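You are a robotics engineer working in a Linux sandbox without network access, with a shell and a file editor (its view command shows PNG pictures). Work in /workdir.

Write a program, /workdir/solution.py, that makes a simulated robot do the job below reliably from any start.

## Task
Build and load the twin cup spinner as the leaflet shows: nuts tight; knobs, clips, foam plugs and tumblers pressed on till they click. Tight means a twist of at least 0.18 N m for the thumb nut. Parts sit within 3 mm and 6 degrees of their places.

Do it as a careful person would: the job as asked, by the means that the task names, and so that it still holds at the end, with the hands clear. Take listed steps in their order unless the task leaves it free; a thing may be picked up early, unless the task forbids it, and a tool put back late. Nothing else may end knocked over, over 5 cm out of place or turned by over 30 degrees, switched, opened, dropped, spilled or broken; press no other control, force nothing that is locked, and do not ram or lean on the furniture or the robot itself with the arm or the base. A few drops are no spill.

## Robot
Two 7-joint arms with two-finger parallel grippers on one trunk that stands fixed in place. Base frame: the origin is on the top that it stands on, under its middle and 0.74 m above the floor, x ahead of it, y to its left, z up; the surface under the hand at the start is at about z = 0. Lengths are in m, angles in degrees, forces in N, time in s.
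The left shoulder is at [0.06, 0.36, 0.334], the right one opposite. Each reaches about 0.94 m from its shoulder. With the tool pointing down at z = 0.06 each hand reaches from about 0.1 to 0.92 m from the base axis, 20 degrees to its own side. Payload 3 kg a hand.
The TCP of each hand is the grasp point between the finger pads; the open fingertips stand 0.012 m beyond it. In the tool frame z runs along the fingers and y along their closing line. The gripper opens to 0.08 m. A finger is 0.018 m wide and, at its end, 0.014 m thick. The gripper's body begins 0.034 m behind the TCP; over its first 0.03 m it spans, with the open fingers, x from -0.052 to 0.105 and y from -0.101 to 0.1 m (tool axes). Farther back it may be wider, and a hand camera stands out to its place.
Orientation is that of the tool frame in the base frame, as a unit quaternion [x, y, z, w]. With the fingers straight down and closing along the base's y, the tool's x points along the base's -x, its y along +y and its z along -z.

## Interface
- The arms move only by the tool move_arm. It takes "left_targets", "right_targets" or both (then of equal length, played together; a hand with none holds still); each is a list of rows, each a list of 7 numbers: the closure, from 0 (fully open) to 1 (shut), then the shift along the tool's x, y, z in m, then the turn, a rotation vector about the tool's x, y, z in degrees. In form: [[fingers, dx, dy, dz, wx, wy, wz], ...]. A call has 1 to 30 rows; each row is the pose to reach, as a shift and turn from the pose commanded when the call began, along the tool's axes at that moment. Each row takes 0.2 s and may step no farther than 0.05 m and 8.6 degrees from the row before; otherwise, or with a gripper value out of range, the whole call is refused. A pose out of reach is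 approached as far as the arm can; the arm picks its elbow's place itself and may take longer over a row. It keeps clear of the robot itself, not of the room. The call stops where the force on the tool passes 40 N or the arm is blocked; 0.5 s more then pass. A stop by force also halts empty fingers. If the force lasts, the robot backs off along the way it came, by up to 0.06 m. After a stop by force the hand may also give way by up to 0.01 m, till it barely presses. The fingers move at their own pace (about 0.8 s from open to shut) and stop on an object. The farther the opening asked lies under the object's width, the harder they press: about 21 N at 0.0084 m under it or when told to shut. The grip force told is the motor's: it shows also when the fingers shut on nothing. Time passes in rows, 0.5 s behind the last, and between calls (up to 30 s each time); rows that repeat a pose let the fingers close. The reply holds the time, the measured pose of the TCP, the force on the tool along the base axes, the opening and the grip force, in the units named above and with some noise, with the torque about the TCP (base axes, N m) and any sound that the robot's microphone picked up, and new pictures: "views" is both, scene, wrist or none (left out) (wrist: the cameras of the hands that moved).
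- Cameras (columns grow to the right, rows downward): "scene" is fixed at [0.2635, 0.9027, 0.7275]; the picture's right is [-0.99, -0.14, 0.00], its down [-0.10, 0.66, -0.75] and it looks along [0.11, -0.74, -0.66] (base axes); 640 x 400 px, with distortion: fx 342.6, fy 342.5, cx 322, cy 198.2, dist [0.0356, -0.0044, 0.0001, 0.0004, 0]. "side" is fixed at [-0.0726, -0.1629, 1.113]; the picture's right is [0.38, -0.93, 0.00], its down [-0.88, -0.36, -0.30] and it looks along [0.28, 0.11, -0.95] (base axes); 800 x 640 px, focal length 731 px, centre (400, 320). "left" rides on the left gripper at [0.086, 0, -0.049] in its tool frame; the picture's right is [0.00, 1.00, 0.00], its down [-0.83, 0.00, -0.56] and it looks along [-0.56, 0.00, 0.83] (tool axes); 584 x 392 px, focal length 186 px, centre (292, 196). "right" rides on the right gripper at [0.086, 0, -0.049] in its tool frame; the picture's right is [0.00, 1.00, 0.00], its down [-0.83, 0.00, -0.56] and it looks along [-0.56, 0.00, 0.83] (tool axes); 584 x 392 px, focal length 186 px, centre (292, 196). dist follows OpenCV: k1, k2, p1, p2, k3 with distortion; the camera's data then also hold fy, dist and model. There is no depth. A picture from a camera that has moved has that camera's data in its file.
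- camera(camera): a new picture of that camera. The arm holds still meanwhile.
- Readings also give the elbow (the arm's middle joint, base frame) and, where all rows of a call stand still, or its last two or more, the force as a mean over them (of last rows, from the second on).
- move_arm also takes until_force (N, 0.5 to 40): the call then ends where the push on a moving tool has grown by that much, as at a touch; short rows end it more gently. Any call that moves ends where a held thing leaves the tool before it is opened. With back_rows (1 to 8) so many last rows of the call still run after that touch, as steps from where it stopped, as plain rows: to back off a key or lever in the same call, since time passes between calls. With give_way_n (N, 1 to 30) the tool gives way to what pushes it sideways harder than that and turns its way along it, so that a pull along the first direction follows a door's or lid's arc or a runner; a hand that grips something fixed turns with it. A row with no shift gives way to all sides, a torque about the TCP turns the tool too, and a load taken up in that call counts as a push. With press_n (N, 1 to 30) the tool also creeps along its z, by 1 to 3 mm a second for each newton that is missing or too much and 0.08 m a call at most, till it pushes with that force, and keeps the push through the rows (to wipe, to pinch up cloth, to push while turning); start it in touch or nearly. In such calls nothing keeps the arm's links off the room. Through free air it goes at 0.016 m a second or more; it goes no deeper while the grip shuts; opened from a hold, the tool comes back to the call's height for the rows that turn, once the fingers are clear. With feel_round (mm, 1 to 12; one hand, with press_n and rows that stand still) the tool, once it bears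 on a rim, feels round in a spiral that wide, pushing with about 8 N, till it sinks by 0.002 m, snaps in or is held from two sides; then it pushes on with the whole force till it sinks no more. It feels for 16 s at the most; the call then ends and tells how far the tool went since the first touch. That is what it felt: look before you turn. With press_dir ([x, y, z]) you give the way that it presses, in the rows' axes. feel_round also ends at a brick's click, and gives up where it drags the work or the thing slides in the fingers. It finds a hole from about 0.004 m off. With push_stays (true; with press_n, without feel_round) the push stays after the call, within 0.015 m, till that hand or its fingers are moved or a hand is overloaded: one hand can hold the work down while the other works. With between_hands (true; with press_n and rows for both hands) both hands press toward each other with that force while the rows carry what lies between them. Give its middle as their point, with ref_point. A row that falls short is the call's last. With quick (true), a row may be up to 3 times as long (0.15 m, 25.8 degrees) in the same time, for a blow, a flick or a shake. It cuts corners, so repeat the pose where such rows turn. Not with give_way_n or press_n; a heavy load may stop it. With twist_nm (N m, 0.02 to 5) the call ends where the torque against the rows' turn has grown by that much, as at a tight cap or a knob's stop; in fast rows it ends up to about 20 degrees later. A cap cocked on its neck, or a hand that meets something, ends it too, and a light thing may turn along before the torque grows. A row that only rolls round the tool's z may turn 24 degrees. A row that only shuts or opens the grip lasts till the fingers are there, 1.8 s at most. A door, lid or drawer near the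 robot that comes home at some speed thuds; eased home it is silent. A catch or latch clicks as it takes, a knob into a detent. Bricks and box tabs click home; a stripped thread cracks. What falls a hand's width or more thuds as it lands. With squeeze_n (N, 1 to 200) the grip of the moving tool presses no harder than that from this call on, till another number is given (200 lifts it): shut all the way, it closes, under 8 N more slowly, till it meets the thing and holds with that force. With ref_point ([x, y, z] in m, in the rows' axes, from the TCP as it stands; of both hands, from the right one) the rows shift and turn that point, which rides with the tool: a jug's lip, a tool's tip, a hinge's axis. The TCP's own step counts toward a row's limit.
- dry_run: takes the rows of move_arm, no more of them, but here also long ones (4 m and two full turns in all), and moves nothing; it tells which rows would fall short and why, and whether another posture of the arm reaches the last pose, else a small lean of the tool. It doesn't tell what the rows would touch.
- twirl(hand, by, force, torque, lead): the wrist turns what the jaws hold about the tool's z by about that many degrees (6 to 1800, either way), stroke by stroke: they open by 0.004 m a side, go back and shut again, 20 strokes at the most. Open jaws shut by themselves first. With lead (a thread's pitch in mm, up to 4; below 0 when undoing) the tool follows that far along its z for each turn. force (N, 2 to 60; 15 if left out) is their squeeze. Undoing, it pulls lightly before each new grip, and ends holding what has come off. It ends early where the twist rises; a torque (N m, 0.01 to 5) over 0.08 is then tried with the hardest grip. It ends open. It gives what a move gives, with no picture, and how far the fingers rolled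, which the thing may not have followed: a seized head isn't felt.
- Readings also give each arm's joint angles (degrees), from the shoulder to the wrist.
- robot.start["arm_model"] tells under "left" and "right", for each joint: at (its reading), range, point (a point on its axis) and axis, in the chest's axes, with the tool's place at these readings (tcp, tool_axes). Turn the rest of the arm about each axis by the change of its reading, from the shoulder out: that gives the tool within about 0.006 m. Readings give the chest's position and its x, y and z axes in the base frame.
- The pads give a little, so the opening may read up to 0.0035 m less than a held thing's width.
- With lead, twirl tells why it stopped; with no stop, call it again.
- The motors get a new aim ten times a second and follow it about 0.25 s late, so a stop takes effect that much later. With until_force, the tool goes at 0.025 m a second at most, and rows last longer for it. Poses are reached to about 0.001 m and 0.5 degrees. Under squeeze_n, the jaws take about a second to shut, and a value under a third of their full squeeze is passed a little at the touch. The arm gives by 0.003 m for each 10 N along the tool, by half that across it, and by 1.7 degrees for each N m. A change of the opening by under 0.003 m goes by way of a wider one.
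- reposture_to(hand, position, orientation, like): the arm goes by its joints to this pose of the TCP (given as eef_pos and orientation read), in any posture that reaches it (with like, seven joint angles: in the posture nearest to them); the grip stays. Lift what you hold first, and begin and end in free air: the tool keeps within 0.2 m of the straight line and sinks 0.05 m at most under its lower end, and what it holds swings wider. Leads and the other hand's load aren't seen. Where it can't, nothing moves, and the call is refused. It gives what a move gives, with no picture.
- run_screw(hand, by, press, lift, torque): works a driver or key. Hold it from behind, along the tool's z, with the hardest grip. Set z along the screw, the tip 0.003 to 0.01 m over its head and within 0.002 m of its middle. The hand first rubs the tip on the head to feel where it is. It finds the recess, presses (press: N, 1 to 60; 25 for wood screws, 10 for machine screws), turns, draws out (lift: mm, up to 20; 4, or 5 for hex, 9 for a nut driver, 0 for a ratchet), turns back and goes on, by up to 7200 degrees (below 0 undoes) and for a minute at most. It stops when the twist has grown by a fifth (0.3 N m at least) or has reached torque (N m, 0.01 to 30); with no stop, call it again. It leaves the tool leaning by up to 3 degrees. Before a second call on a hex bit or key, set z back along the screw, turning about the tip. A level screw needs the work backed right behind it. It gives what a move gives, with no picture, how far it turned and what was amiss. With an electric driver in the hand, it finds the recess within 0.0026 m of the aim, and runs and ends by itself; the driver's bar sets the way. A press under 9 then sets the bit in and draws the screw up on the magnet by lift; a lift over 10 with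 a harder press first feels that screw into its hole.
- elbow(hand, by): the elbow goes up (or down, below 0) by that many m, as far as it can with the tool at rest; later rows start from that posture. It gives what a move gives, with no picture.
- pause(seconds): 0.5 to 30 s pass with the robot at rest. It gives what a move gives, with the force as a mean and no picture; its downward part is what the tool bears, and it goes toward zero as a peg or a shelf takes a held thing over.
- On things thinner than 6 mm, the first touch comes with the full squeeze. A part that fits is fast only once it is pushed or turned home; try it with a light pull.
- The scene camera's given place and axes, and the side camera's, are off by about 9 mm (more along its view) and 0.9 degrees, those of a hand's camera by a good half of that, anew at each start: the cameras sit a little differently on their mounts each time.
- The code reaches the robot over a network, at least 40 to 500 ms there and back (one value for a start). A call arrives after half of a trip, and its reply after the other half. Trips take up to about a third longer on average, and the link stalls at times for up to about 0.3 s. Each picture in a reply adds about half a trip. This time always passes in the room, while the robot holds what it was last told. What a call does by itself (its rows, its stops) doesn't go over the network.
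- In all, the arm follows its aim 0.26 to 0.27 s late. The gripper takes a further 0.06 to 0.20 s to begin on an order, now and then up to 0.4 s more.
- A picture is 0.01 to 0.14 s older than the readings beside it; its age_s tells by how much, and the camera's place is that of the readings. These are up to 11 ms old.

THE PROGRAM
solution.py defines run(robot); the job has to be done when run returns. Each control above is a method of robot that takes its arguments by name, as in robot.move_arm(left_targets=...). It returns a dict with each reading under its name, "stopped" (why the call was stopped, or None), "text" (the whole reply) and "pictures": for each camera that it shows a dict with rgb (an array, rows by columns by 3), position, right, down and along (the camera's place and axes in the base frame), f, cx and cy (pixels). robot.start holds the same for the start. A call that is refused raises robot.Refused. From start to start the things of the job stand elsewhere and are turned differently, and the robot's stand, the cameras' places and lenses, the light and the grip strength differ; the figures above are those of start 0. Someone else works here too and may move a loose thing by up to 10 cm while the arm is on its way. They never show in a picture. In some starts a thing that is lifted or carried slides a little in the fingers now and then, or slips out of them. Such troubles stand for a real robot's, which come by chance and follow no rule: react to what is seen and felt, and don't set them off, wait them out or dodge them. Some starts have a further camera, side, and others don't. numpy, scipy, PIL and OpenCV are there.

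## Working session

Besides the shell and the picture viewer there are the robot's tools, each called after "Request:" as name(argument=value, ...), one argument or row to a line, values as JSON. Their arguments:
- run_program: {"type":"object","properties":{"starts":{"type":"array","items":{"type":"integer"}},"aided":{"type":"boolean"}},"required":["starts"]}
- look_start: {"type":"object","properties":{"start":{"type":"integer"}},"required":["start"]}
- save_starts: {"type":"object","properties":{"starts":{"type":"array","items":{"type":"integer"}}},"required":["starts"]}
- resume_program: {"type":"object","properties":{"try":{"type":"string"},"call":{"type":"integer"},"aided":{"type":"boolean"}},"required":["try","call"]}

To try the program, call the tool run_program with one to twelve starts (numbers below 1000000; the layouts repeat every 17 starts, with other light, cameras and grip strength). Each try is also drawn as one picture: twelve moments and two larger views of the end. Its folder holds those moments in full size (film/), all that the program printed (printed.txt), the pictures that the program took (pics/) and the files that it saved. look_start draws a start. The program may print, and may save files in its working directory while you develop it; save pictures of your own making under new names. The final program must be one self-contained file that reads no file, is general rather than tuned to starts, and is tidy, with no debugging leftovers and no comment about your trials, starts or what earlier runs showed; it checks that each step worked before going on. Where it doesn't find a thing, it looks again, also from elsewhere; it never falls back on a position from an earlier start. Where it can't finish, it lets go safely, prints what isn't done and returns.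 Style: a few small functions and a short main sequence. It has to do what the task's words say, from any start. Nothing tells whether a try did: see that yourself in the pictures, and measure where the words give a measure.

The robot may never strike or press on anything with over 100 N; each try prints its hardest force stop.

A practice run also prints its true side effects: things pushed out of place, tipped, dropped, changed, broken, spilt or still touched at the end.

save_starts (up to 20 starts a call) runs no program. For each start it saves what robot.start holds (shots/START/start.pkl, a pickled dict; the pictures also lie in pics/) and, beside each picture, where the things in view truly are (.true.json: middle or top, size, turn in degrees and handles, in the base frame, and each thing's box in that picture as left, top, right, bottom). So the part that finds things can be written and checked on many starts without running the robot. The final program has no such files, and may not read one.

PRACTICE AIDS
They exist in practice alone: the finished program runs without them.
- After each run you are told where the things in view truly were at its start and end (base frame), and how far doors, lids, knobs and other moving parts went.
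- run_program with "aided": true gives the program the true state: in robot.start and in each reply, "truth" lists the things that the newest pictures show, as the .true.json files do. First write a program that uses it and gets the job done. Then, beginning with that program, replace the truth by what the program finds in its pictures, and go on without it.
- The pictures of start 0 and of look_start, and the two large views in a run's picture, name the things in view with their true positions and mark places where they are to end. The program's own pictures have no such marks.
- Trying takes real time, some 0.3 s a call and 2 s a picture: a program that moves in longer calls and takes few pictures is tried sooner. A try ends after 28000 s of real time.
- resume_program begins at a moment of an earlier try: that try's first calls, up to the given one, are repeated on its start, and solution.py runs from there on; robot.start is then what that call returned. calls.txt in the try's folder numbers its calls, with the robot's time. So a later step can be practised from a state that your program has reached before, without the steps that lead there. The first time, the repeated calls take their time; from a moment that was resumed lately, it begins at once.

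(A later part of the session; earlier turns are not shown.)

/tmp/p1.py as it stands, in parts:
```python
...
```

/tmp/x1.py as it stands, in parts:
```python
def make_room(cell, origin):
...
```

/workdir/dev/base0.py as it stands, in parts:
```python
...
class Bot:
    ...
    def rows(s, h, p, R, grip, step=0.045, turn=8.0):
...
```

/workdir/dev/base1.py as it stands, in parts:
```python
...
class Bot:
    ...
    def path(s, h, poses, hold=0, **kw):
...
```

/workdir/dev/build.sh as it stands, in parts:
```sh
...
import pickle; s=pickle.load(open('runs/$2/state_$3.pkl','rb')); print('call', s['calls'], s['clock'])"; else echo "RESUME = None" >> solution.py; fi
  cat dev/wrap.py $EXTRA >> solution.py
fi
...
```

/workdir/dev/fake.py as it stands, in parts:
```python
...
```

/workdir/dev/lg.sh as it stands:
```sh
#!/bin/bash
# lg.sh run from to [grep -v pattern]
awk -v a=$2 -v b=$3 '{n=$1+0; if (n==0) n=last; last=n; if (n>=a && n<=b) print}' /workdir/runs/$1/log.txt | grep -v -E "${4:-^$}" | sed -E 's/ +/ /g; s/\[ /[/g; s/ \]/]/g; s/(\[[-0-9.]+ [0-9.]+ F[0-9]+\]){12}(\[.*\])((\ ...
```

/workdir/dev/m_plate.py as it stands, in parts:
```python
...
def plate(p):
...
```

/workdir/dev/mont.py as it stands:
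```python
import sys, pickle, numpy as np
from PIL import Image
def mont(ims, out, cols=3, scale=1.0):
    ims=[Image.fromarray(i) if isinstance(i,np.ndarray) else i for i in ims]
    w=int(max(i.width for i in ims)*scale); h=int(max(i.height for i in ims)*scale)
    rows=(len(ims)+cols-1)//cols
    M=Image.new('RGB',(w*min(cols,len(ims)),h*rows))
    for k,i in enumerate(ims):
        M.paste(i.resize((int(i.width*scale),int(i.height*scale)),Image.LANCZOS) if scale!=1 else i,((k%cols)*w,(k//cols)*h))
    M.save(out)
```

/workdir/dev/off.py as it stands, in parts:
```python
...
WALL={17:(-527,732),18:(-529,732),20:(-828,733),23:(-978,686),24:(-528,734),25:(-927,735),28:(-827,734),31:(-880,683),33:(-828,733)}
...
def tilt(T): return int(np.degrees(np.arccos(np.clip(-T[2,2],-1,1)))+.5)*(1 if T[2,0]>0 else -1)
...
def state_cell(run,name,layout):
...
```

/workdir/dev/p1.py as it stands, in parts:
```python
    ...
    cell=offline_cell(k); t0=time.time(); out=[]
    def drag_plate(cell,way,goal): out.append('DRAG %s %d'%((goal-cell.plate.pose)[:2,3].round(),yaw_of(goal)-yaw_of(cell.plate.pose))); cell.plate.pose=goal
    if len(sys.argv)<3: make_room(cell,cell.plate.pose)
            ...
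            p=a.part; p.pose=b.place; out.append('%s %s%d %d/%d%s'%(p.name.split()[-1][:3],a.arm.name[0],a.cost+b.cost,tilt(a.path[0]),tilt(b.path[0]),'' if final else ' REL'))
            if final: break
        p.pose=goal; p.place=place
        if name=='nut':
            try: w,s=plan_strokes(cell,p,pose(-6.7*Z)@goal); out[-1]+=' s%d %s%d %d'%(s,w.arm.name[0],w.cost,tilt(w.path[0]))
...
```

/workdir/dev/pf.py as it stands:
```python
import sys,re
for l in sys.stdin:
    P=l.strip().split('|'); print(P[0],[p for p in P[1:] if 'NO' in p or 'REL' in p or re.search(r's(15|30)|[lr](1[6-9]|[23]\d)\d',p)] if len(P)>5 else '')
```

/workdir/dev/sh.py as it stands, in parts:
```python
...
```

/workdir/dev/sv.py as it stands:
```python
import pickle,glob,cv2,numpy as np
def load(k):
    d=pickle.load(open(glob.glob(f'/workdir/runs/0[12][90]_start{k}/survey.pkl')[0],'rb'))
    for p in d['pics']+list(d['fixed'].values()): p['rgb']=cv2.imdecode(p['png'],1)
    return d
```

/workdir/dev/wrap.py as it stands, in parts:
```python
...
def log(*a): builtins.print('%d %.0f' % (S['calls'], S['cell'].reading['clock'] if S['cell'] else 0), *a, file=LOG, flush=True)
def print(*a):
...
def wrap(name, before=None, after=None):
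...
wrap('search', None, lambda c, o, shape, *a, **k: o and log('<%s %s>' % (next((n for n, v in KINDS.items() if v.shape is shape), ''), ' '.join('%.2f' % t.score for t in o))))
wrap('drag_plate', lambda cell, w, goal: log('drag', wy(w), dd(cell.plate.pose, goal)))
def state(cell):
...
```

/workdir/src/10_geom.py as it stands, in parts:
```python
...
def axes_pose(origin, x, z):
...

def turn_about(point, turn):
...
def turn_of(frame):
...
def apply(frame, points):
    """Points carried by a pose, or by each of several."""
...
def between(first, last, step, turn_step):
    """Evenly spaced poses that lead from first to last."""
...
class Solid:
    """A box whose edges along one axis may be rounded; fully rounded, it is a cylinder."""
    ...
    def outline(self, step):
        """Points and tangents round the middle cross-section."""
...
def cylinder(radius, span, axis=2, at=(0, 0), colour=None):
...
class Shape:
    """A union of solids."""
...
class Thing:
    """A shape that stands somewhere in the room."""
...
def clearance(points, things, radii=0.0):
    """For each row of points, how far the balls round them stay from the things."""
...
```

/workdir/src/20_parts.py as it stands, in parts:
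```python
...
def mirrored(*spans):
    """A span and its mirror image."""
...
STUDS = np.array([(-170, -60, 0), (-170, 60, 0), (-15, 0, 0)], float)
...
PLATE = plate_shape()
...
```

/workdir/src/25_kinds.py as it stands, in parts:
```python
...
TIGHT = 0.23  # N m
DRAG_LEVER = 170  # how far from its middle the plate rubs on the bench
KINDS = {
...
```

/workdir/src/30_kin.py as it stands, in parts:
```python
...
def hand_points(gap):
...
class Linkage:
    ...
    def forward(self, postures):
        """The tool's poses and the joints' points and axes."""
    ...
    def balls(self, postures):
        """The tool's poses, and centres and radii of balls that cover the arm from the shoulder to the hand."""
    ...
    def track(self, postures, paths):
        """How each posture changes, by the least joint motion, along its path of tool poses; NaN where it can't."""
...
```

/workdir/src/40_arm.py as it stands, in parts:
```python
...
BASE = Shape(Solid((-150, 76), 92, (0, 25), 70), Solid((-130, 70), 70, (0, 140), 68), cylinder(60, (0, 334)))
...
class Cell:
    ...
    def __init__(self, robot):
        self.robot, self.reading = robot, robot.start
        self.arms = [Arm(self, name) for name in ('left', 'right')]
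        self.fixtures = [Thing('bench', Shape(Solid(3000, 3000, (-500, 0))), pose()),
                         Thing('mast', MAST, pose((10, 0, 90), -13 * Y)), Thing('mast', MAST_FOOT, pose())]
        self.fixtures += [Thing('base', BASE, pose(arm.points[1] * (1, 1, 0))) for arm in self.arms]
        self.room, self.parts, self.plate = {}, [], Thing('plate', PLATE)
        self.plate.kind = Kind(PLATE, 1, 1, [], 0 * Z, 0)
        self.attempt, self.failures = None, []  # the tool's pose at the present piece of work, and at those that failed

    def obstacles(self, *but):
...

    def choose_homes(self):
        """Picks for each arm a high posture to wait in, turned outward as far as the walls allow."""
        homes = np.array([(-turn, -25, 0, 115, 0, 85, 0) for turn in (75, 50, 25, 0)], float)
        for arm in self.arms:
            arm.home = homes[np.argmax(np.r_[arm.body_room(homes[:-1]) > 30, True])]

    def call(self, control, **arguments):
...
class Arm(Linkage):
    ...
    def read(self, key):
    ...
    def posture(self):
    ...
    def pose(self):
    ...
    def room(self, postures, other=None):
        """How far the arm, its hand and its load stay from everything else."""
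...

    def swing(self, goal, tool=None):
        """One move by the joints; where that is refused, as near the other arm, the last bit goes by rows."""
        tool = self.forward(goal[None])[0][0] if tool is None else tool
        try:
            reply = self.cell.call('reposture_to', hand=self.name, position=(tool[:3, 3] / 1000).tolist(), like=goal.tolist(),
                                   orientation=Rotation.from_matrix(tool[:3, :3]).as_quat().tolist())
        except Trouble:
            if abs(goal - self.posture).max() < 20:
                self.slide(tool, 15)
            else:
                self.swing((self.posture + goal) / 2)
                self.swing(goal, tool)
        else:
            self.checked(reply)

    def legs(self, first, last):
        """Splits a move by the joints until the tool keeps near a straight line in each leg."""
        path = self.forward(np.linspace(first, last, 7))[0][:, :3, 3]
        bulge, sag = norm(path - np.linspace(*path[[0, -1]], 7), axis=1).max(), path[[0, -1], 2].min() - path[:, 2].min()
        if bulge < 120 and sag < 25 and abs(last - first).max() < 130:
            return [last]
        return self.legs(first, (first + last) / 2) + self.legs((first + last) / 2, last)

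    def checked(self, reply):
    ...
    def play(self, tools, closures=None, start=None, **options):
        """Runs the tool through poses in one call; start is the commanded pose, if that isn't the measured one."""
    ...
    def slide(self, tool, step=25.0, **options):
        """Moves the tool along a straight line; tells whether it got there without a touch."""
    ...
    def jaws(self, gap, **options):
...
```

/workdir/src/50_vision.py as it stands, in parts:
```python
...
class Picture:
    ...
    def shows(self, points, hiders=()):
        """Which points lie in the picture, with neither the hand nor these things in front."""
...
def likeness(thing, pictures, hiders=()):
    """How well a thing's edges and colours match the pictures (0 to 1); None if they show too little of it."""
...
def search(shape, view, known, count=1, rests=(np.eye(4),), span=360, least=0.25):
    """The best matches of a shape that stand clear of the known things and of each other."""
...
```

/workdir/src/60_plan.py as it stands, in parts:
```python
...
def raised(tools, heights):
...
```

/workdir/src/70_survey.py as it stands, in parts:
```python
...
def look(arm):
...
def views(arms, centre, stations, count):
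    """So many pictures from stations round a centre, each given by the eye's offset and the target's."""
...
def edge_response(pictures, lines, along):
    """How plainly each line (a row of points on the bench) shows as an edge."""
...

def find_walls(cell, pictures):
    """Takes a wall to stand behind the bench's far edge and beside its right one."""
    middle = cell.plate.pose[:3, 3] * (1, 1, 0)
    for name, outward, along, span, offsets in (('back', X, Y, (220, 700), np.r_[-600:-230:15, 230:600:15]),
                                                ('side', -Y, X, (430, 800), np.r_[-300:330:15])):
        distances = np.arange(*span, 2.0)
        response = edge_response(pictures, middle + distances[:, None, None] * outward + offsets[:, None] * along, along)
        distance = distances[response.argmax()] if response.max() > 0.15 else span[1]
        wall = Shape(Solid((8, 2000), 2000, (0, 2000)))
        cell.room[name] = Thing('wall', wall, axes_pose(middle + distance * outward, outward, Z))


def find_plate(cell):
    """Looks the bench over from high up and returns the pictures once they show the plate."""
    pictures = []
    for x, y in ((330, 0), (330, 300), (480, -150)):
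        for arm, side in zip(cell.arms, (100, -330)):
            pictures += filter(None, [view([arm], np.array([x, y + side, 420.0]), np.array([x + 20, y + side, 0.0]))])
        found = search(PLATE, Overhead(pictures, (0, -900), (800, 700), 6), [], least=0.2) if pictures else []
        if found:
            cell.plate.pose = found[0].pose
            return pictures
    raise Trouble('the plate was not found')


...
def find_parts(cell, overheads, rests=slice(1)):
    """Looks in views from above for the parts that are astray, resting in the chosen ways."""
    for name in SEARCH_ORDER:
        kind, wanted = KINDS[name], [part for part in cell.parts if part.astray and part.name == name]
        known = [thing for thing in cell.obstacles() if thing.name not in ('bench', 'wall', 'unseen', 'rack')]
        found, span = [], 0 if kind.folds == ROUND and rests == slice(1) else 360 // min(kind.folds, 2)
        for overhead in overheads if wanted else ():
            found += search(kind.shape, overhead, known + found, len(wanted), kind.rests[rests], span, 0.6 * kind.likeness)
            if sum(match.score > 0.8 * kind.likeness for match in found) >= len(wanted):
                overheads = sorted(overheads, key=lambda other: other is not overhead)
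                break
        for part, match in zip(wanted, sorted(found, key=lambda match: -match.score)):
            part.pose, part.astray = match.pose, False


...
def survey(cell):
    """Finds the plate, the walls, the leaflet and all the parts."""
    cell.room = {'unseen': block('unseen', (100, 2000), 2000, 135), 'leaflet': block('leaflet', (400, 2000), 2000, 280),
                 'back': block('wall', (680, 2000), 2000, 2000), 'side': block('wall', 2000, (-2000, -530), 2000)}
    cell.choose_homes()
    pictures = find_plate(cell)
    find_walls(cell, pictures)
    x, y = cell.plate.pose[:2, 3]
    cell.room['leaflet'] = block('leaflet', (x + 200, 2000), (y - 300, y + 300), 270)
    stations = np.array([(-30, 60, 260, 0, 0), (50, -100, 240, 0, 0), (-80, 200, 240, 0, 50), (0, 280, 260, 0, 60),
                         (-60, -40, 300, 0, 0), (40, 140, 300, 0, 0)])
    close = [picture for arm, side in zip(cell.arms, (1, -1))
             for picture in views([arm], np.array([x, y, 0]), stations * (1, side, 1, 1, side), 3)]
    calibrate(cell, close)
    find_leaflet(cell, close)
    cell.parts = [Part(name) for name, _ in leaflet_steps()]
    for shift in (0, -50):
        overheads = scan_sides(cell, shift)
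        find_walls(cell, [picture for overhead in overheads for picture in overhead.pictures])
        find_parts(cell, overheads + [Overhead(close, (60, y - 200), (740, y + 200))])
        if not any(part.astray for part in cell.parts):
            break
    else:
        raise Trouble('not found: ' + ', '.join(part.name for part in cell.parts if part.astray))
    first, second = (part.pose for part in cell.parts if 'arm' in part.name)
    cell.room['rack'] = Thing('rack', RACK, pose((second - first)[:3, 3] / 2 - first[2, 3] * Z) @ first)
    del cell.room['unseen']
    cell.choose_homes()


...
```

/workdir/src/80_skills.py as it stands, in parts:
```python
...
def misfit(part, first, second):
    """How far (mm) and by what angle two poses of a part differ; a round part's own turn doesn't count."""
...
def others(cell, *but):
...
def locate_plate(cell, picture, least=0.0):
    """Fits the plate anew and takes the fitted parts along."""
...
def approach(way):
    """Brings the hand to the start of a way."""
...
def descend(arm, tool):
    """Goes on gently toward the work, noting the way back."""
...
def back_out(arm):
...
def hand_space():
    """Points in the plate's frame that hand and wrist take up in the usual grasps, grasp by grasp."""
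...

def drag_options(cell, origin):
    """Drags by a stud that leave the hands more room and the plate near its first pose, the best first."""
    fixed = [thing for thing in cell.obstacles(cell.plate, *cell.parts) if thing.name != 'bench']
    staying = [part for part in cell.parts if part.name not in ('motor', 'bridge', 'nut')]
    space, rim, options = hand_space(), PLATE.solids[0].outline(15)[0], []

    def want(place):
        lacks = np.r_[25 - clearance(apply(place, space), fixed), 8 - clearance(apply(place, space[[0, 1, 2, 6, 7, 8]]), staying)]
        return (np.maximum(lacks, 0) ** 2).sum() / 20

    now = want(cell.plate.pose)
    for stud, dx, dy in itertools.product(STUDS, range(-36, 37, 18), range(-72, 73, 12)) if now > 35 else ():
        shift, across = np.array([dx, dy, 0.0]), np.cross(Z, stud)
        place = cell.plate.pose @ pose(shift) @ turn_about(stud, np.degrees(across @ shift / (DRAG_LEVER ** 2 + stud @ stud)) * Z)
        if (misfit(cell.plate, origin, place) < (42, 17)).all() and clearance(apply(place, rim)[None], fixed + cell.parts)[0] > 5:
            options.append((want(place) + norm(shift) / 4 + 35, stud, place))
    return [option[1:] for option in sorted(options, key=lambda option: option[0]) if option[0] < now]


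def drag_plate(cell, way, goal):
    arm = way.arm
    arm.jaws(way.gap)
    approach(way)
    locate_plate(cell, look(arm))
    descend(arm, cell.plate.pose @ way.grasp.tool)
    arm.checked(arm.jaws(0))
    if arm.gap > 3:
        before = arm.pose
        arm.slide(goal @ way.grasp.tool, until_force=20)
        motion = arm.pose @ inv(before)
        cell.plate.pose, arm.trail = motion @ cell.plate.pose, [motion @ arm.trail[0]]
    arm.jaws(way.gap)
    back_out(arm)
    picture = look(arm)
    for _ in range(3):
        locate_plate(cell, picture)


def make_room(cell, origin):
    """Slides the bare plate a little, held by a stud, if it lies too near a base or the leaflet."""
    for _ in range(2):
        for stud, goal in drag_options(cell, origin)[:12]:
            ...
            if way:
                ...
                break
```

```bash
cd /workdir && python - <<'EOF'
import re
def sub(f, a, b, n=1):
    s = open(f).read()
    assert s.count(a) >= 1, (f, a)
    open(f, 'w').write(s.replace(a, b) if n == 0 else s.replace(a, b, n))
def block(f, start, end, new):
    s = open(f).read(); i = s.index(start); j = s.index(end, i) if end else len(s)
    open(f, 'w').write(s[:i] + new + s[j:])
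open('dev/ed.py', 'w').write('''
def sub(f, a, b, n=1):
    f = '/workdir/' + (f if '/' in f else __import__('glob').glob('/workdir/src/%s*' % f)[0][9:]); s = open(f).read()
    assert s.count(a) >= 1, (f, a)
    open(f, 'w').write(s.replace(a, b) if n == 0 else s.replace(a, b, n))
def block(f, start, end, new):
    f = '/workdir/' + (f if '/' in f else __import__('glob').glob('/workdir/src/%s*' % f)[0][9:]); s = open(f).read()
    i = s.index(start); j = s.index(end, i) if end else len(s)
    open(f, 'w').write(s[:i] + new + s[j:])
''')
exec(open('dev/ed.py').read())
block('20', 'MOTOR = ', 'KNOB = ', '''MOTOR = Shape(Solid((-62, 32), 24, (0, 4), colour='gold'), Solid((-6.5, 36), 23, (4, 85), 2, colour='gold'),
              cylinder(3, (85, 96), at=(14, 0), colour='steel'), cylinder(13, (36, 62), 0, (0, 62), 'steel'))
BRIDGE = Shape(Solid(12, 83, (0, 4), colour='gold'),
               *(Solid(12, y, (4, 28), colour='gold') for y in mirrored((37.5, 83))),
               *(Solid(12, y, (28, 34), colour='gold') for y in mirrored((42.5, 78))),
               *(Solid(4, y, (34, 42), colour='steel') for y in mirrored((52, 68))))
NUT = Shape(cylinder(8.3, (0, 8)), cylinder(12.8, (8, 20.3), colour='red'), step=7.0)
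''')
sub('25', 'DRAG_LEVER = 170', 'DRAG_LEVER = 200')
sub('40', "MAST = ", "KEEP_OFF = Shape(Solid((-174, 100), 116, (0, 49), 94), Solid((-154, 94), 94, (0, 164), 92), cylinder(84, (0, 334)))\nMAST = ")
sub('40', "        self.fixtures += [Thing('base', BASE, pose(arm.points[1] * (1, 1, 0))) for arm in self.arms]\n",
"""        self.fixtures += [Thing(name, shape, pose(arm.points[1] * (1, 1, 0)))
                          for arm in self.arms for name, shape in (('base', BASE), ('keep off', KEEP_OFF))]
""")
sub('40', "    def choose_homes(self):", '''    def standing(self, *but):
        """The obstacles that stand on the bench and are as large as their shapes."""
        return [thing for thing in self.obstacles(*but) if thing.name not in ('bench', 'wall', 'unseen', 'keep off')]

    def choose_homes(self):''')
block('40', '    def swing(', '    def legs(', '''    def swing(self, goal, tool=None):
        """One leg by the joints; the stretches where that is refused, as near the other arm, go by rows."""
        vias = np.linspace(self.posture, goal, int(abs(goal - self.posture).max() / 15) + 2)[1:]
        stops = list(zip(vias, self.forward(vias)[0]))
        stops[-1] = stops[-1] if tool is None else (goal, tool)
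        while stops:
            reached = next((k for k in reversed(range(len(stops))) if self.reposture(*stops[k])), None)
            if reached is None:
                self.slide(stops[0][1], 15)
            del stops[:(reached or 0) + 1]

    def reposture(self, posture, tool):
        try:
            reply = self.cell.call('reposture_to', hand=self.name, position=(tool[:3, 3] / 1000).tolist(),
                                   orientation=Rotation.from_matrix(tool[:3, :3]).as_quat().tolist(), like=posture.tolist())
        except Trouble:
            return None
        return self.checked(reply)

''')
# walls
block('70', 'def find_walls(', 'def find_plate(', '''def find_walls(cell, pictures):
    """Takes a wall to stand behind the bench's far edge and beside its right one; near by, where no edge shows."""
    middle = cell.plate.pose[:3, 3] * (1, 1, 0)
    for name, outward, along, span, offsets in (('back', X, Y, (220, 700), np.r_[-600:-230:15, 230:600:15]),
                                                ('side', -Y, X, (430, 800), np.r_[-300:330:15])):
        distances = np.arange(*span, 2.0)
        response = edge_response(pictures, middle + distances[:, None, None] * outward + offsets[:, None] * along, along)
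        distance = distances[response.argmax()] if response.max() > 0.15 else span[0]
        cell.room[name] = Thing('wall', WALL, axes_pose(middle + distance * outward, outward, Z))


''')
sub('20', "RACK = ", "WALL = Shape(Solid((8, 2000), 2000, (0, 2000)))\nRACK = ")
sub('70', """    find_walls(cell, pictures)
    x, y = cell.plate.pose[:2, 3]
""", """    x, y = cell.plate.pose[:2, 3]
    find_walls(cell, pictures)
    pictures += views(cell.arms, np.array([x, y, 0]), [(0, dy, 380, 0, -450) for dy in (-60, 40, -160, 140)], 1)
    find_walls(cell, pictures)
""")
sub('70', "        find_walls(cell, [picture for overhead in overheads for picture in overhead.pictures])\n",
          "        pictures += [picture for overhead in overheads for picture in overhead.pictures]\n        find_walls(cell, pictures)\n")
sub('70', "known = [thing for thing in cell.obstacles() if thing.name not in ('bench', 'wall', 'unseen', 'rack')]", "known = cell.standing(cell.room.get('rack'))")
# drag
block('80', 'def drag_options(', 'def make_room(', '''def drag_options(cell, origin):
    """Drags by an end stud that leave the hands more room and the plate near its first pose, the best first."""
    fixed = [thing for thing in cell.obstacles(cell.plate, *cell.parts) if thing.name != 'bench']
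    staying = [part for part in cell.parts if part.name not in ('motor', 'bridge', 'nut')]
    space, rim, options = hand_space(), PLATE.solids[0].outline(15)[0], []

    def want(place):
        points = apply(place, space)
        lacks = np.r_[25 - clearance(points, fixed), 8 - clearance(points[[0, 1, 2, 6, 7, 8]], staying)]
        return (np.maximum(lacks, 0) ** 2).sum() / 20

    now = want(cell.plate.pose)
    for stud, dx, dy in itertools.product(STUDS[:2], range(-36, 37, 18), range(-72, 73, 12)) if now > 35 else ():
        shift = np.array([dx, dy, 0.0])
        turn = np.degrees(np.cross(stud, shift) / (DRAG_LEVER ** 2 + stud @ stud))
        place = cell.plate.pose @ pose(shift) @ turn_about(stud, turn)
        near = (misfit(cell.plate, origin, place) < (42, 17)).all()
        if near and clearance(apply(place, rim)[None], cell.standing(cell.plate))[0] > 5:
            options.append((want(place) + norm(shift) / 4 + 35, stud, place))
    return [option[1:] for option in sorted(options, key=lambda option: option[0]) if option[0] < now]


def drag_plate(cell, way, stud, goal):
    """Eases one end of the plate off the bench by a stud, swings it over and finds the plate anew."""
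    arm = way.arm
    arm.jaws(way.gap)
    approach(way)
    locate_plate(cell, look(arm))
    descend(arm, cell.plate.pose @ way.grasp.tool)
    arm.checked(arm.jaws(0))
    before = arm.pose
    if arm.gap > 3:
        arm.play(between(before, raised(before, 7), 4, 2) + between(raised(before, 7), raised(goal @ way.grasp.tool, 7), 5, 2)[:24])
        arm.play([raised(arm.pose, (before - arm.pose)[2, 3])])
    arm.jaws(way.gap)
    motion = arm.pose @ inv(before)
    motion = pose((arm.pose - before)[:3, 3] * (1, 1, 0)) @ turn_about(before[:3, 3], turn_of(motion) * Z)
    cell.plate.pose, arm.trail = motion @ cell.plate.pose, [motion @ arm.trail[0]]
    back_out(arm)
    picture = look(arm)
    trials = [Thing('plate', PLATE, cell.plate.pose @ turn_about(stud, turn * Z)) for turn in np.arange(-10, 10, 0.5)]
    cell.plate.pose = max(trials, key=lambda plate: likeness(plate, [picture], others(cell)) or 0).pose
    locate_plate(cell, picture)


''')
sub('80', 'drag_plate(cell, way, goal)\n                break', 'drag_plate(cell, way, stud, goal)\n                break')
sub('dev/wrap.py', "lambda cell, w, goal: log('drag'", "lambda cell, w, stud, goal: log('drag'")
sub('dev/p1.py', "def drag_plate(cell,way,goal)", "def drag_plate(cell,way,stud,goal)")
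EOF
(OMP_NUM_THREADS=1 python dev/p1.py "range(17,26)" > /tmp/pa.txt 2>&1 &  OMP_NUM_THREADS=1 python dev/p1.py "range(26,34)" > /tmp/pb.txt 2>&1; wait); cat /tmp/pa.txt /tmp/pb.txt | python dev/pf.py
```

```text
17 40 DRAG [19. 18.] -2 ['mot r198 -15/-15', 'nut l62 54/54 s30 l103 -27']
18 32 DRAG [ 37. -15.] -9 ['mot l170 30/30', 'nut l84 54/54 s30 l105 -27']
19 33 DRAG [-15.   4.] 3 ['cli r27 -15/-15 REL']
20 31 DRAG [-20. -18.] 2 []
21 32 mot l9 0/0 ['nut r13 27/27 s30 r39 27']
22 33 DRAG [ 1. 33.] -4 []
Traceback (most recent call last): 
File "/workdir/dev/p1.py", line 11, in <module> 
try: a,b,final=plan_pick(cell,name,goal,entry) 
~~~~~~~~~^^^^^^^^^^^^^^^^^^^^^^ 
File "/workdir/src/90_main.py", line 8, in plan_pick 
holds = usable_grasps(loose[0]) 
~~~~~^^^ 
IndexError: list index out of range 
26 42 mot r36 15/15 ['nut r21 36/36 s30 l44 -27']
27 32 mot r21 30/30 []
28 31 mot r15 15/15 ['cli r34 0/0 REL', 'cli l4 15/15 REL']
29 30 DRAG [-27. -19.] 3 []
30 27 mot r27 45/45 ['cli r24 -15/-15 REL']
31 32 DRAG [20. 10.] -4 ['tra r166 15/15', 'arm r132 15/15 REL']
32 35 DRAG [-18.  34.] 0 []
33 33 mot r8 0/0 ['tra r145 30/30 REL']
```

```bash
cd /workdir && python - <<'EOF'
exec(open('dev/ed.py').read())
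sub('dev/p1.py', "            if final: break\n", "            if final: break\n        else: out.append(n+' NONE4'); p=[p for p in cell.parts if p.name==name and p.place is None][0]\n")
EOF
(OMP_NUM_THREADS=1 python dev/p1.py "[23]" > /tmp/pa.txt 2>&1 &  OMP_NUM_THREADS=1 python dev/p1.py "[24,25]" > /tmp/pb.txt 2>&1; wait); cat /tmp/pa.txt; cat /tmp/pb.txt | python dev/pf.py; ls shots/6/pics
```

```text
23 63 DRAG [38.  5.] -8|mot r27 15/15|mot l41 0/0|nut r-2 0/0 REL|nut r-3 0/0 REL|nut r18 -18/-18 REL|sad l5 15/15 REL|bri NONE4|nut r44 27/27 s15 l42 -27|nut l29 45/45 s75 l42 -27|nut l75 -9/-9 s15 l49 -9|kno r25 15/15|kno l38 0/0|sad r55 15/15|sad r122 45/45|tra r116 0/0|tra r80 0/0 REL|tra r110 45/45|arm r54 30/30|tum r7 30/30 REL|plu r32 -30/-30 REL|arm NONE|cli r64 30/30|cli l18 -30/-30 REL|cli r169 45/45|plu r16 -30/61|plu r73 45/-45|tum r24 -30/61|tum r31 -30/61
24 48 DRAG [-18.  28.] 3 ['mot l125 60/60 REL']
25 39 DRAG [-15.  -1.] 3 ['sad l65 45/45 REL', 'arm r70 30/30 REL']
000_left.json
000_left.png
000_left.true.json
000_right.json
000_right.png
000_right.true.json
000_scene.json
000_scene.png
000_scene.true.json
000_side.json
000_side.png
000_side.true.json
```

View /workdir/shots/6/pics/000_scene.png

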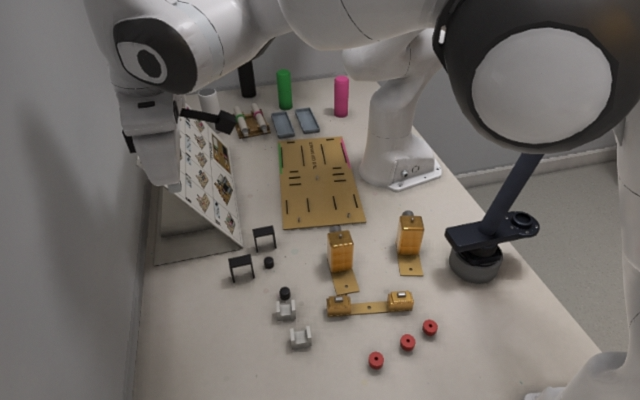

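```bash
cd /workdir && for r in 026 027 028; do echo == $r; grep -v -E "^(clock|left_|right_|chest)" runs/${r}_start18/printed.txt | head -30 | cut -c1-260; done; awk '/^final_run/{f=1} f' runs/028_start18/solution.py | tail -32 | cut -c1-220
```

```text
== 026
Traceback (most recent call last):
  File "solution.py", line 1735, in run
    assert abs(robot.start['clock'] - st['clock']) < 3, (robot.start['clock'], st['clock'])
           ^^^^^^^^^^^^^^^^^^^^^^^^^^^^^^^^^^^^^^^^^^^
AssertionError: (105.6, 110.7)
== 027
resumed, posture off by [0.0, 0.0]
plate right cost -7 tilt 0 gap 22 width 6 at [-170.   60.   23.] 5.4 41.8 [ 0.2  0.5 -0.7]
(0, 0, 1.5) [0. 0. 0.] F [-1.   0.  -2.8] T [0.8 0.6 0.2] 
(0, 0, 3) [0. 0. 0.] F [-2.7  1.3 -7.1] T [ 0.1  0.3 -0.2] 
(0, 0, 5) [-0.4 -0.7  0.9] F [ -4.6   2.7 -12.7] T [0.5 0.4 0.2] 
(0, 0, 7) [-0.2  0.1  3.3] F [  0.8  -1.2 -12.3] T [0.5 0.6 0.1] 
(0, 4, 7) [1.5 4.1 3.1] F [  4.   -2.9 -12.7] T [ 0.2 -0.6 -0.2] 
(0, 10, 7) [ 1.7 10.1  3.4] F [  6.4  -3.9 -12.3] T [-0.1 -0.5 -0.1] 
(0, 20, 7) [ 1.1 18.4  3.7] F [  6.3  -3.5 -11.8] T [-0.9 -0.4  0. ] 
(0, 20, 0) [ 0.2 19.9  0.2] F [ 7.9 -3.9 -5.7] T [-1.  -1.1  0.6] 
(0, 23, 0) [-0.  21.2  0.2] F [ 8.4 -7.6 -2. ] T [-0.5 -1.   0.1] 
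(0, 26, 0) [-0.2 24.   0. ] F [  7.1 -11.7   1.8] T [-0.4  0.2  0.2] 
(0, 30, 0) [ 0.4 29.3  0. ] F [ 1.2 -8.5 -2.3] T [-0.5 -0.7 -0.7] 
[-0.2 0.4 0.0/0.0]
plate right cost 10 tilt 30 gap 22 width 6 at [-170.   60.   25.] 5.3 42.5 [-2.2  8.5  0.2]
(0, 0, 1.5) [0. 0. 0.] F [ 1.3  6.6 -0.3] T [ 0.4  0.3 -0.1] 
(0, 0, 3) [-0.5 -1.1  0. ] F [-0.5  3.9 -7. ] T [ 0.6 -0.3 -0.3] 
(0, 0, 5) [-0.4 -2.5  0.2] F [ -3.8   3.2 -11.8] T [-0.1 -0.3 -0.3] 
(0, 0, 7) [0.7 0.7 3.5] F [  4.5  -2.2 -13.3] T [-0.9 -0.5 -0.3] 
(0, 4, 7) [0.1 4.  4. ] F [  6.5  -2.2 -12.6] T [-0.7 -0.5 -0.3] 
(0, 10, 7) [-0.4  9.4  4.5] F [  5.   -0.8 -12.7] T [-0.5 -0.6  0.4] 
(0, 20, 7) [ 0.  19.5  4.3] F [  5.3  -1.4 -12.4] T [-0.8 -0.2  0.6] 
(0, 20, 0) [-0.3 19.4  0. ] F [ 5.7 -4.5 -6. ] T [-0.8 -1.3  0.6] 
(0, 23, 0) [-0.6 20.9  0.2] F [ 5.7 -9.  -3.8] T [-0.6 -1.  -0.1] 
(0, 26, 0) [-0.2 24.4  0. ] F [ 4.3 -8.9 -2.1] T [-1.7  0.7  0.2] 
(0, 30, 0) [ 0.2 26.2  0.3] F [ 1.1 -1.1 -1.1] T [-0.  -0.3  0.2] STOP
[6.4 6.4 0.0/-4.5]
plate right cost -4 tilt 0 gap 22 width 6 at [-15.   0.  23.] 0.2 30.3 [ 0.3 -0.   0.2]
(0, 0, 2) [-1.3 -0.7  2.5] F [ 0.4 -0.3  0.8] T [ 0.1 -0.2 -0.1] 
(0, 0, 4) [ 0.8 -0.1  3.9] F [ 0.7  0.2 -0.3] T [0.3 0.1 0. ] 
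== 028
resumed, posture off by [0.0, 0.0]
120
left hand would fall short: row 13, 14, 15, 16, 17, 18, 19, 20, 21, 22, 23, 24, 25, 26, 27, 28, 29 (row 13: the arm would meet the robot's body; short by 0.004 m and 0.0 degrees; no clear posture reaches the last pose from here; it does with the tool turned by
left hand would fall short: row 29 (row 29: the arm would meet the other arm; short by 0.004 m and 0.0 degrees; no clear posture reaches the last pose from here; it does with the tool turned by [-14.0, -6.0, 3.0] degrees about the base axes)
every row is in reach
step 0 cpu 63 MB 102 | 
            del steps[:skip]
        G['survey'] = resumed; G['leaflet_steps'] = lambda: steps
        if st['step']: G['make_room'] = lambda *a: None
    def cell_init(s, r): init(s, r); S['cell'] = s
    Cell.__init__ = cell_init
    try: final_run(proxy)
    except KeyboardInterrupt: pass
    except Exception: log(traceback.format_exc()); builtins.print(traceback.format_exc()[-500:])
    pickle.dump(LOOKS, open('looks.pkl', 'wb'))
    builtins.print('step', S['step'], 'cpu %.0f' % time.process_time(), 'MB %d' % (resource.getrusage(0).ru_maxrss / 1e3), '|', ' | '.join(S['troubles'])[-700:])
def make_room(cell, origin):
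    out = []; rng = np.random.default_rng(1); fix = cell.fixtures[1:]
    for arm in cell.arms:
        arm.jaws(45); n = 0
        for it in range(600):
            f = cell.fixtures[[2, 3, 4][it % 3]]; az = np.radians(rng.uniform(-75, 75)); d = np.array([np.cos(az), np.sin(az), 0])
            R = pose(turn=rng.uniform(0, 360) * Z) @ pose(turn=rng.choice([-45, -30, -15, 0, 15, 30, 45, 60]) * Y) @ axes_pose(0 * Z, -X, -Z); z = rng.choice([22, 30, 45, 70, 110])
            T = np.array([pose(f.pose[:3, 3] + r * d + z * Z) @ R for r in np.arange(400, 60, -3.)])
            c = clearance(apply(T, hand_points(45)), fix); k = np.argmax(c < 0)
            if k < 26: continue
            T = T[k - 26:k + 2]; path = np.array([pose(30 * d + (270 - z) * Z) @ T[0], raised(T[0], 100), T[0], T[10], T[20]])
            q, which = arm.postures(path[:1]); 
            if not len(q): continue
            q = q[np.argsort(arm.strain(q))[:8]]; tr = arm.track(q, np.tile(path[1:], (len(q), 1, 1, 1))); ok = (arm.slack(tr).min(1) > 8) & (arm.room(q, arm.other.home) > 30)
            if not ok.any(): continue
            try: arm.go(q[ok][0], path[0])
            except Trouble: continue
            st = inv(arm.pose) @ np.r_[path[1:2], T]; rows = np.c_[np.full(len(st), arm.closure), st[:, :3, 3] / 1000, turn_of(st)].tolist()
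            out.append(dict(arm=arm.name, q=arm.posture, other=arm.other.posture, T=np.r_[path[1:2], T], text=cell.robot.dry_run(**{arm.name + '_targets': rows})['text'])); n += 1
            if n == 60: break
    pickle.dump(out, open('dry.pkl', 'wb')); builtins.print(len(out), *[o['text'][:300] for o in out[:3]], sep='\n')
    raise KeyboardInterrupt
```

```bash
cd /workdir && cat > /tmp/k.py <<'EOF'
exec(open('/workdir/dev/off.py').read())
D=pickle.load(open('/workdir/runs/028_start18/dry.pkl','rb')); cell=state_cell('028_start18','00',1) if os.path.exists('/workdir/runs/028_start18/state_00.pkl') else None
fix=[t for t in cell.fixtures if t.name in('base','mast')]
H=hand_points(45); rows=[]
for d in D:
    m=re.search(r'\(row (\d+): ([^;]*);',d['text']); arm=[a for a in cell.arms if a.name==d['arm']][0]
    k=int(m.group(1))-1 if m else len(d['T'])-1; T=d['T'][k]
    cs=[clearance(apply(T,H)[None],[f])[0] for f in fix]; f=fix[int(np.argmin(cs))]
    dist=f.shape.distance(apply(inv(f.pose)@T,H)); j=dist.argmin(); p=apply(inv(f.pose)@T,H)[j]
    own=f.name=='base' and (f.pose[1,3]>0)==(arm.name=='left')
    tr=arm.track(d['q'][None],d['T'][None,:k+1]); b=arm.balls(tr[0,-1:]); br=clearance(b[1][:,-7:],[f],b[2][-7:])[0]
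    rows.append((f.name+('-own' if own else ''),m.group(2)[-12:] if m else 'ok',k,round(dist[j]),round(br) if np.isfinite(br) else -99,H[j].round().tolist(),p.round().tolist(),tilt(T)))
for r in sorted(rows):
    if r[0]!='mast': print(*r)
EOF
OMP_NUM_THREADS=1 python /tmp/k.py 2>&1 | sed 's/\.0//g' | cut -c1-120
```

```text
base he other arm 14 39 40 [21, 102, -132] [99, 5, 232] -15
base he other arm 15 33 40 [-21, 102, -132] [21, 91, 232] 15
base he other arm 16 28 40 [-21, 102, -120] [82, -55, 140] 45
base he other arm 17 28 31 [-21, 102, -132] [60, -65, 189] 45
base he other arm 17 29 -1 [106, 16, -72] [76, 64, 79] -30
base he other arm 18 23 40 [7, 104, -62] [92, 20, 120] -30
base he other arm 22 14 40 [106, -16, -34] [84, -3, 104] 30
base he other arm 23 12 38 [21, -102, -132] [45, -56, 189] -45
base he other arm 24 7 40 [106, 16, -34] [25, -62, 192] 30
base he other arm 28 -5 40 [106, 16, -34] [53, 13, 170] 15
base robot's body 15 26 40 [-6, -102, -34] [52, 81, 144] 0
base robot's body 16 23 40 [-21, -100, -34] [33, 87, 144] 0
base robot's body 16 28 40 [-20, -100, -34] [47, 106, 40] 45
base robot's body 17 24 40 [-9, -22, 12] [78, -76, 39] -30
base robot's body 17 27 40 [-53, 15, -46] [94, 24, 88] -30
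base robot's body 17 27 40 [21, -100, -34] [66, 73, 137] -15
base robot's body 17 28 3 [-30, 92, -132] [94, -30, 117] 45
base robot's body 17 28 39 [-53, -15, -95] [91, 38, 117] 0
base robot's body 17 28 40 [-20, -100, -34] [57, 81, 108] -45
base robot's body 17 29 -1 [-53, 7, -95] [98, -14, 108] 15
base robot's body 17 29 40 [-53, -15, -46] [92, -40, 88] -15
base robot's body 17 30 40 [-53, -15, -95] [49, -88, 125] 0
base robot's body 18 22 40 [-21, -100, -34] [72, -59, 62] -30
base robot's body 18 22 40 [-20, -100, -34] [73, -57, 108] -45
base robot's body 18 22 40 [7, -104, -132] [91, 18, 118] -45
base robot's body 18 22 40 [21, -100, -34] [87, 32, 83] 15
base robot's body 18 22 40 [106, -16, -34] [92, -11, 105] 15
base robot's body 18 23 40 [-30, 92, -85] [93, 6, 130] 0
base robot's body 18 23 40 [-20, -100, -34] [93, 6, 68] -45
base robot's body 18 25 40 [-26, 98, -109] [87, -40, 131] 0
base robot's body 18 25 40 [-21, 102, -109] [45, 85, 131] 0
base robot's body 18 25 40 [-21, 102, -85] [76, -57, 147] 15
base robot's body 18 25 40 [20, 100, -34] [42, 85, 144] 60
base robot's body 18 25 40 [21, 102, -85] [70, -64, 147] -15
base robot's body 18 26 40 [-7, 104, -62] [82, -51, 132] -15
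base robot's body 18 26 40 [20, 100, -34] [76, -59, 60] 15
base robot's body 18 26 40 [20, 100, -34] [83, 50, 68] 15
base robot's body 19 22 40 [-7, -104, -132] [83, -41, 141] 30
base robot's body 19 23 34 [-26, 98, -109] [79, -50, 139] 0
base robot's body 20 16 40 [26, 98, -109] [77, -39, 143] -15
base robot's body 21 11 40 [26, -98, -132] [63, 51, 145] -45
base robot's body 21 12 40 [106, 8, -34] [55, -61, 144] 45
base robot's body 21 16 31 [-21, 102, -132] [85, -15, 93] 60
base robot's body 21 16 40 [-21, 102, -132] [56, 66, 78] 60
base robot's body 22 10 40 [26, -98, -132] [78, 20, 143] -15
base robot's body 22 11 40 [-26, -98, -132] [11, 80, 143] 15
base robot's body 22 13 40 [106, -16, -34] [82, -15, 104] 30
base robot's body 22 13 40 [106, 16, -34] [76, -36, 104] 30
base robot's body 22 15 40 [106, 16, -34] [70, -49, 112] 30
base robot's body 24 6 34 [26, -98, -132] [72, 28, 105] -45
base-own robot's body 16 25 40 [106, -7, -34] [85, 32, 154] 60
base-own robot's body 18 24 40 [9, -102, -34] [94, -3, 134] 60
base-own robot's body 19 18 40 [21, -100, -34] [83, 31, 57] 60
base-own robot's body 21 15 40 [9, -36, 12] [83, -53, 32] 60
base-own robot's body 21 15 40 [9, 36, 12] [73, -70, 32] 60
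```

```bash
cd /workdir && W=330 dev/lg.sh 025_start27 60 330 '<|walls' | cut -c1-330 | head -90
```

```text
69 123 == step 0 make_room cpu 31
69 123 == step 1 install motor cpu 31
69 123 take motor right cost 7 tilt 30 gap 64 width 48 at [14. 0. 70.]
73 132 spot motor [0.1 0.2 0.0/0.0] like 0.52 fit [-0.1 0.0 -0.4/-0.0] true[0.2 -0.9 0.0]
75 137 spot motor [0.0 0.0 0.0/0.0] like 0.55 fit [0.0 -0.1 -2.1/0.0] true[0.2 -0.9 0.0]
78 140 load abs [0.3 0.3 -0.5] rel [0.3 0.3 -0.5] found 0.58 gap 47.9 true[0.2 -0.9 -0.0]
79 142 taken gap 47.9 grip 43.5 F [-0.4 0.9 -3.3] slid [0.1 0. 0.7]
79 142 mount motor right cost 15 tilt 30 gap 55 width 48 at [14. 0. 70.]
81 144 load abs [-1.3 2.5 0.2] rel [-1.6 2.2 0.7] found 0.52 gap 47.9 true[0.8 -0.6 0.5]
81 144 PRINT slid motor
81 144 plate [-0.9 0.1 0.0/-0.0] fit [-0.9 0.1 0.1/-0.0] found 0.82 true[0.8 -0.6 0.0]
83 146 load abs [0.4 0.3 -0.6] rel [0.1 0. -0.1] found 0.58 gap 47.9 true[-0.6 -0.3 2.4]
83 146 plate [0.0 0.0 0.0/-0.0] fit [0.8 -0.4 0.2/0.1] found 0.81 true[0.8 -0.6 0.0]
85 148 load abs [0.2 0.6 0.] rel [-0.1 0.4 0.5] found 0.54 gap 47.9 true[-0.1 -1.2 2.7]
85 148 plate [0.0 0.0 0.0/-0.0] fit [0.6 -0.4 0.2/0.1] found 0.80 true[0.8 -0.6 0.0]
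94 162 push 4 left -2.2 side [-0.3 -0.7 0.] F [-0. 0.5 2.8] T [2. -15. 0.] 
95 163 push 8 left -2.3 side [0. -0.9 0.] F [0.3 -1.2 6.7] T [-4. -25. -4.] 
99 168 mounted
99 168 == step 2 install motor cpu 33
99 168 take motor left cost 0 tilt -15 gap 64 width 48 at [14. 0. 70.]
106 182 spot motor [0.7 -0.1 0.0/-0.1] like 0.77 fit [0.0 -0.1 -0.8/-0.1] true[-0.4 0.2 0.0]
108 185 spot motor [0.0 0.0 0.0/-0.0] like 0.59 fit [0.3 -0.2 -0.1/0.1] true[-0.4 0.2 0.0]
111 189 load abs [-2.6 1.6 3.8] rel [-2.6 1.6 3.8] found 0.58 gap 48.2 true[-0.5 0.2 0.0]
112 190 taken gap 48.2 grip 44.3 F [-1.2 -0.9 -1.7] slid [-0.4 0. -0.6]
112 190 mount motor left cost 8 tilt -15 gap 55 width 48 at [14. 0. 70.]
114 192 load abs [-3.8 0.8 6.] rel [-1.2 -0.8 2.2] found 0.62 gap 48.2 true[-0.6 0.1 -0.4]
114 192 plate [0.9 0.4 0.0/-0.0] fit [0.9 0.4 -0.3/-0.0] found 0.77 true[-0.2 -0.9 0.0]
116 196 load abs [-3.8 0.8 6.] rel [-1.2 -0.8 2.2] found 0.59 gap 48.2 true[0.4 -0.7 -0.3]
116 196 plate [0.0 0.0 0.0/0.0] fit [-0.3 -0.7 -0.0/-0.1] found 0.69 true[-0.2 -0.9 0.0]
118 198 load abs [-3.8 0.8 6.] rel [-1.3 -0.8 2.2] found 0.61 gap 48.2 true[-0.5 0.2 0.2]
118 198 plate [0.0 0.0 0.0/0.0] fit [0.3 -1.0 -0.2/-0.1] found 0.62 true[-0.2 -0.9 0.0]
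120 205 push 4 left 0.1 side [0.1 -0.5 0.] F [1.9 -1.6 2.1] T [1. -24. -2.] 
121 207 push 8 left -0.0 side [-0. -0.4 0.] F [-0.7 -2.1 4.4] T [6. -15. -1.] 
125 211 mounted
125 211 == step 3 install bridge cpu 34
125 211 take bridge right cost 0 tilt -15 gap 62 width 46 at [0. 60. 22.]
132 225 spot bridge [-0.8 0.4 0.0/0.1] like 0.7 fit [-0.0 0.0 -0.2/0.0] true[1.5 -0.4 0.0]
134 228 spot bridge [0.0 0.0 0.0/0.0] like 0.75 fit [0.8 -0.3 0.0/0.2] true[1.5 -0.4 0.0]
137 231 load abs [0.5 -0.7 -2.5] rel [0.5 -0.7 -2.5] found 0.69 gap 46.0 true[0.7 -0.5 0.3]
138 233 taken gap 46.0 grip 43.4 F [-0.1 1. -1.6] slid [-0.3 0. -0.7]
138 233 mount bridge right cost 37 tilt -15 gap 53 width 46 at [0. 60. 22.]
142 237 load abs [0.9 -0.9 -1.2] rel [0.4 -0.2 1.3] found 0.64 gap 46.0 true[-1.2 -1.2 0.2]
142 237 plate [0.6 -0.5 0.0/0.1] fit [0.6 -0.5 -0.5/0.1] found 0.81 true[-0.8 -0.5 0.0]
144 242 load abs [0.6 -0.7 -0.3] rel [0.1 -0. 2.3] found 0.65 gap 46.0 true[-0.6 -0.6 0.5]
144 242 plate [0.0 0.0 0.0/-0.0] fit [-1.1 -0.4 -0.1/0.1] found 0.77 true[-0.8 -0.5 0.0]
146 244 load abs [0.7 -0.8 -0.9] rel [0.3 -0.1 1.6] found 0.69 gap 46.0 true[-0.1 -0.8 0.9]
146 244 plate [0.0 0.0 0.0/-0.0] fit [-1.1 -0.5 -0.1/0.1] found 0.71 true[-0.8 -0.5 0.0]
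153 254 push 4 left 0.1 side [0.4 -0.2 0.] F [-0.1 -1.9 3.] T [12. 6. 2.] 
154 256 push 8 left 0.0 side [0.4 -0.1 0.] F [-0.9 -3.1 4.7] T [24. 4. -4.] 
158 262 mounted
158 262 == step 4 install nut cpu 36
158 262 take nut right cost -1 tilt 36 gap 41 width 25 at [0. 0. 18.]
161 272 spot nut [1.1 -0.5 0.0/0.0] like 0.94 fit [-0.0 -0.1 0.7/0.0] 
163 274 spot nut [0.0 0.0 0.0/-0.0] like 0.89 fit [-0.1 0.1 1.2/-0.0] 
166 278 load abs [1.2 -1.3 0.9] rel [1.2 -1.3 0.9] found 0.83 gap 24.7 
167 279 taken gap 24.7 grip 43.6 F [-0.2 -0.1 0.3] slid [0.5 0. 0.2]
167 279 mount nut right cost 18 tilt 36 gap 32 width 25 at [0. 0. 18.]
169 281 load abs [1. -1.1 1.5] rel [-0.3 0.2 0.5] found 0.81 gap 24.7 
169 281 plate [-1.0 -0.3 0.0/0.0] fit [-1.0 -0.3 0.2/0.0] found 0.79 true[0.2 -0.2 0.0]
171 286 load abs [1.3 -1.3 -0.3] rel [0. 0. -1.2] found 0.80 gap 24.7 
171 286 plate [0.0 0.0 0.0/-0.0] fit [0.0 0.1 -0.2/-0.0] found 0.79 true[0.2 -0.2 0.0]
173 288 load abs [1.5 -1.3 0.2] rel [0.2 -0. -0.8] found 0.78 gap 24.6 
173 288 plate [0.0 0.0 0.0/-0.0] fit [0.2 0.0 -0.1/-0.0] found 0.76 true[0.2 -0.2 0.0]
178 296 push 4 left 0.2 side [0.3 0.1 0.] F [-1.5 1.7 3.] T [-24. -4. -2.] 
179 297 push 4 left 0.2 side [0.3 0.1 0.] F [-1.6 0.7 4.3] T [-20. -5. -3.] 
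183 303 mounted
183 303 == step 4 tighten cpu 43
183 303 strokes nut right cost 66 tilt 36 gap 32 width 25 at [0. 0. 21.5] sweep 75
186 306 plate [-0.4 -0.2 0.0/-0.0] fit [-0.4 -0.2 -0.5/-0.0] found 0.79 true[0.5 -0.0 0.0]
[-0.02 25.2 F3][-0.06 25.3 F3][-0.02 25.2 F7][0.01 25.2 F5][0.02 25.1 F8][0.04 24.7 F6][0.02 24.4 F5][-0.03 24.5 F12]196 363 plate [0.0 0.0 0.0/-0.0] fit [0.1 0.2 -0.2/0.2] found 0.78 true[-0.5 -0.0 0.0]
[-0.01 24.3 F5][0.02 24.5 F13][-0.02 24.4 F11][0.03 24.2 F12][-0.01 24.5 F15][0.02 24.6 F11][-0.02 24.4 F6][0.02 24.2 F9]205 418 plate [0.0 0.0 0.0/-0.0] fit [0.2 0.7 -0.0/0.3] found 0.78 true[-0.5 1.0 0.0]
[-0.03 24.3 F11][0.05 24.3 F9][0.07 24.0 F9][0.03 24.1 F13][-0.05 24.0 F11][-0.01 24.1 F14][0.02 25.0 F16][0.00 25.0 F14]214 474 plate [0.0 0.0 0.0/-0.0] fit [-0.0 0.7 0.0/0.3] found 0.81 true[-0.5 1.0 0.0]
[0.04 24.2 F17][0.04 25.0 F14][-0.02 24.7 F15][0.00 24.6 F14][0.00 24.3 F15][0.04 24.3 F12][0.03 24.6 F10][0.35 24.8 F10]224 534 == step 5 install nut cpu 45
224 534 take nut left cost 6 tilt -27 gap 41 width 25 at [0. 0. 21.5]
230 548 spot nut [0.5 -1.6 0.0/-0.4] like 0.84 fit [-0.1 0.3 0.6/-0.0] 
232 552 spot nut [0.0 0.0 0.0/0.0] like 0.47 fit [-0.4 0.7 2.1/-0.0] 
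235 555 load abs [0.3 -1.5 4.6] rel [0.3 -1.5 4.6] found 0.63 gap 24.2 
236 556 taken gap 24.2 grip 43.8 F [0. 0.8 -0.1] slid [0.4 0. 0.4]
236 556 mount nut left cost 16 tilt -27 gap 32 width 25 at [0. 0. 21.5]
238 559 load abs [1.2 -2.1 4.9] rel [0.8 -0.6 0.2] found 0.63 gap 24.2 
238 559 plate [0.4 -2.1 0.0/0.0] fit [0.4 -2.1 -0.6/0.0] found 0.79 true[0.2 3.1 0.0]
240 563 load abs [2.6 -3.1 5.1] rel [2.3 -1.6 0.5] found 0.68 gap 24.2 
240 563 PRINT slid nut
240 563 plate [0.2 -3.7 0.0/0.1] fit [0.2 -3.7 0.0/0.1] found 0.71 true[-0.0 6.9 0.0]
240 563 PRINT Trying again: the way for the nut has changed
241 565 mount nut left cost 20 tilt -27 gap 32 width 25 at [2.8 0. 21.7]
243 567 load abs [-0.4 -1. 4.4] rel [-0.7 0.5 -0.2] found 0.70 gap 24.2 
243 567 plate [-0.9 -0.9 0.0/-0.1] fit [-0.9 -0.9 -0.3/-0.1] found 0.73 true[0.9 7.7 0.0]
245 571 load abs [0.3 -1.5 4.5] rel [-0. 0. -0.1] found 0.69 gap 24.2 
245 571 plate [0.7 2.1 0.0/0.1] fit [0.7 2.1 0.3/0.1] found 0.71 true[0.2 5.6 0.0]
```

```bash
cd /workdir && OMP_NUM_THREADS=1 python dev/sh.py 025_start27 a 238 240 243 245
```

```text
(no output)
```

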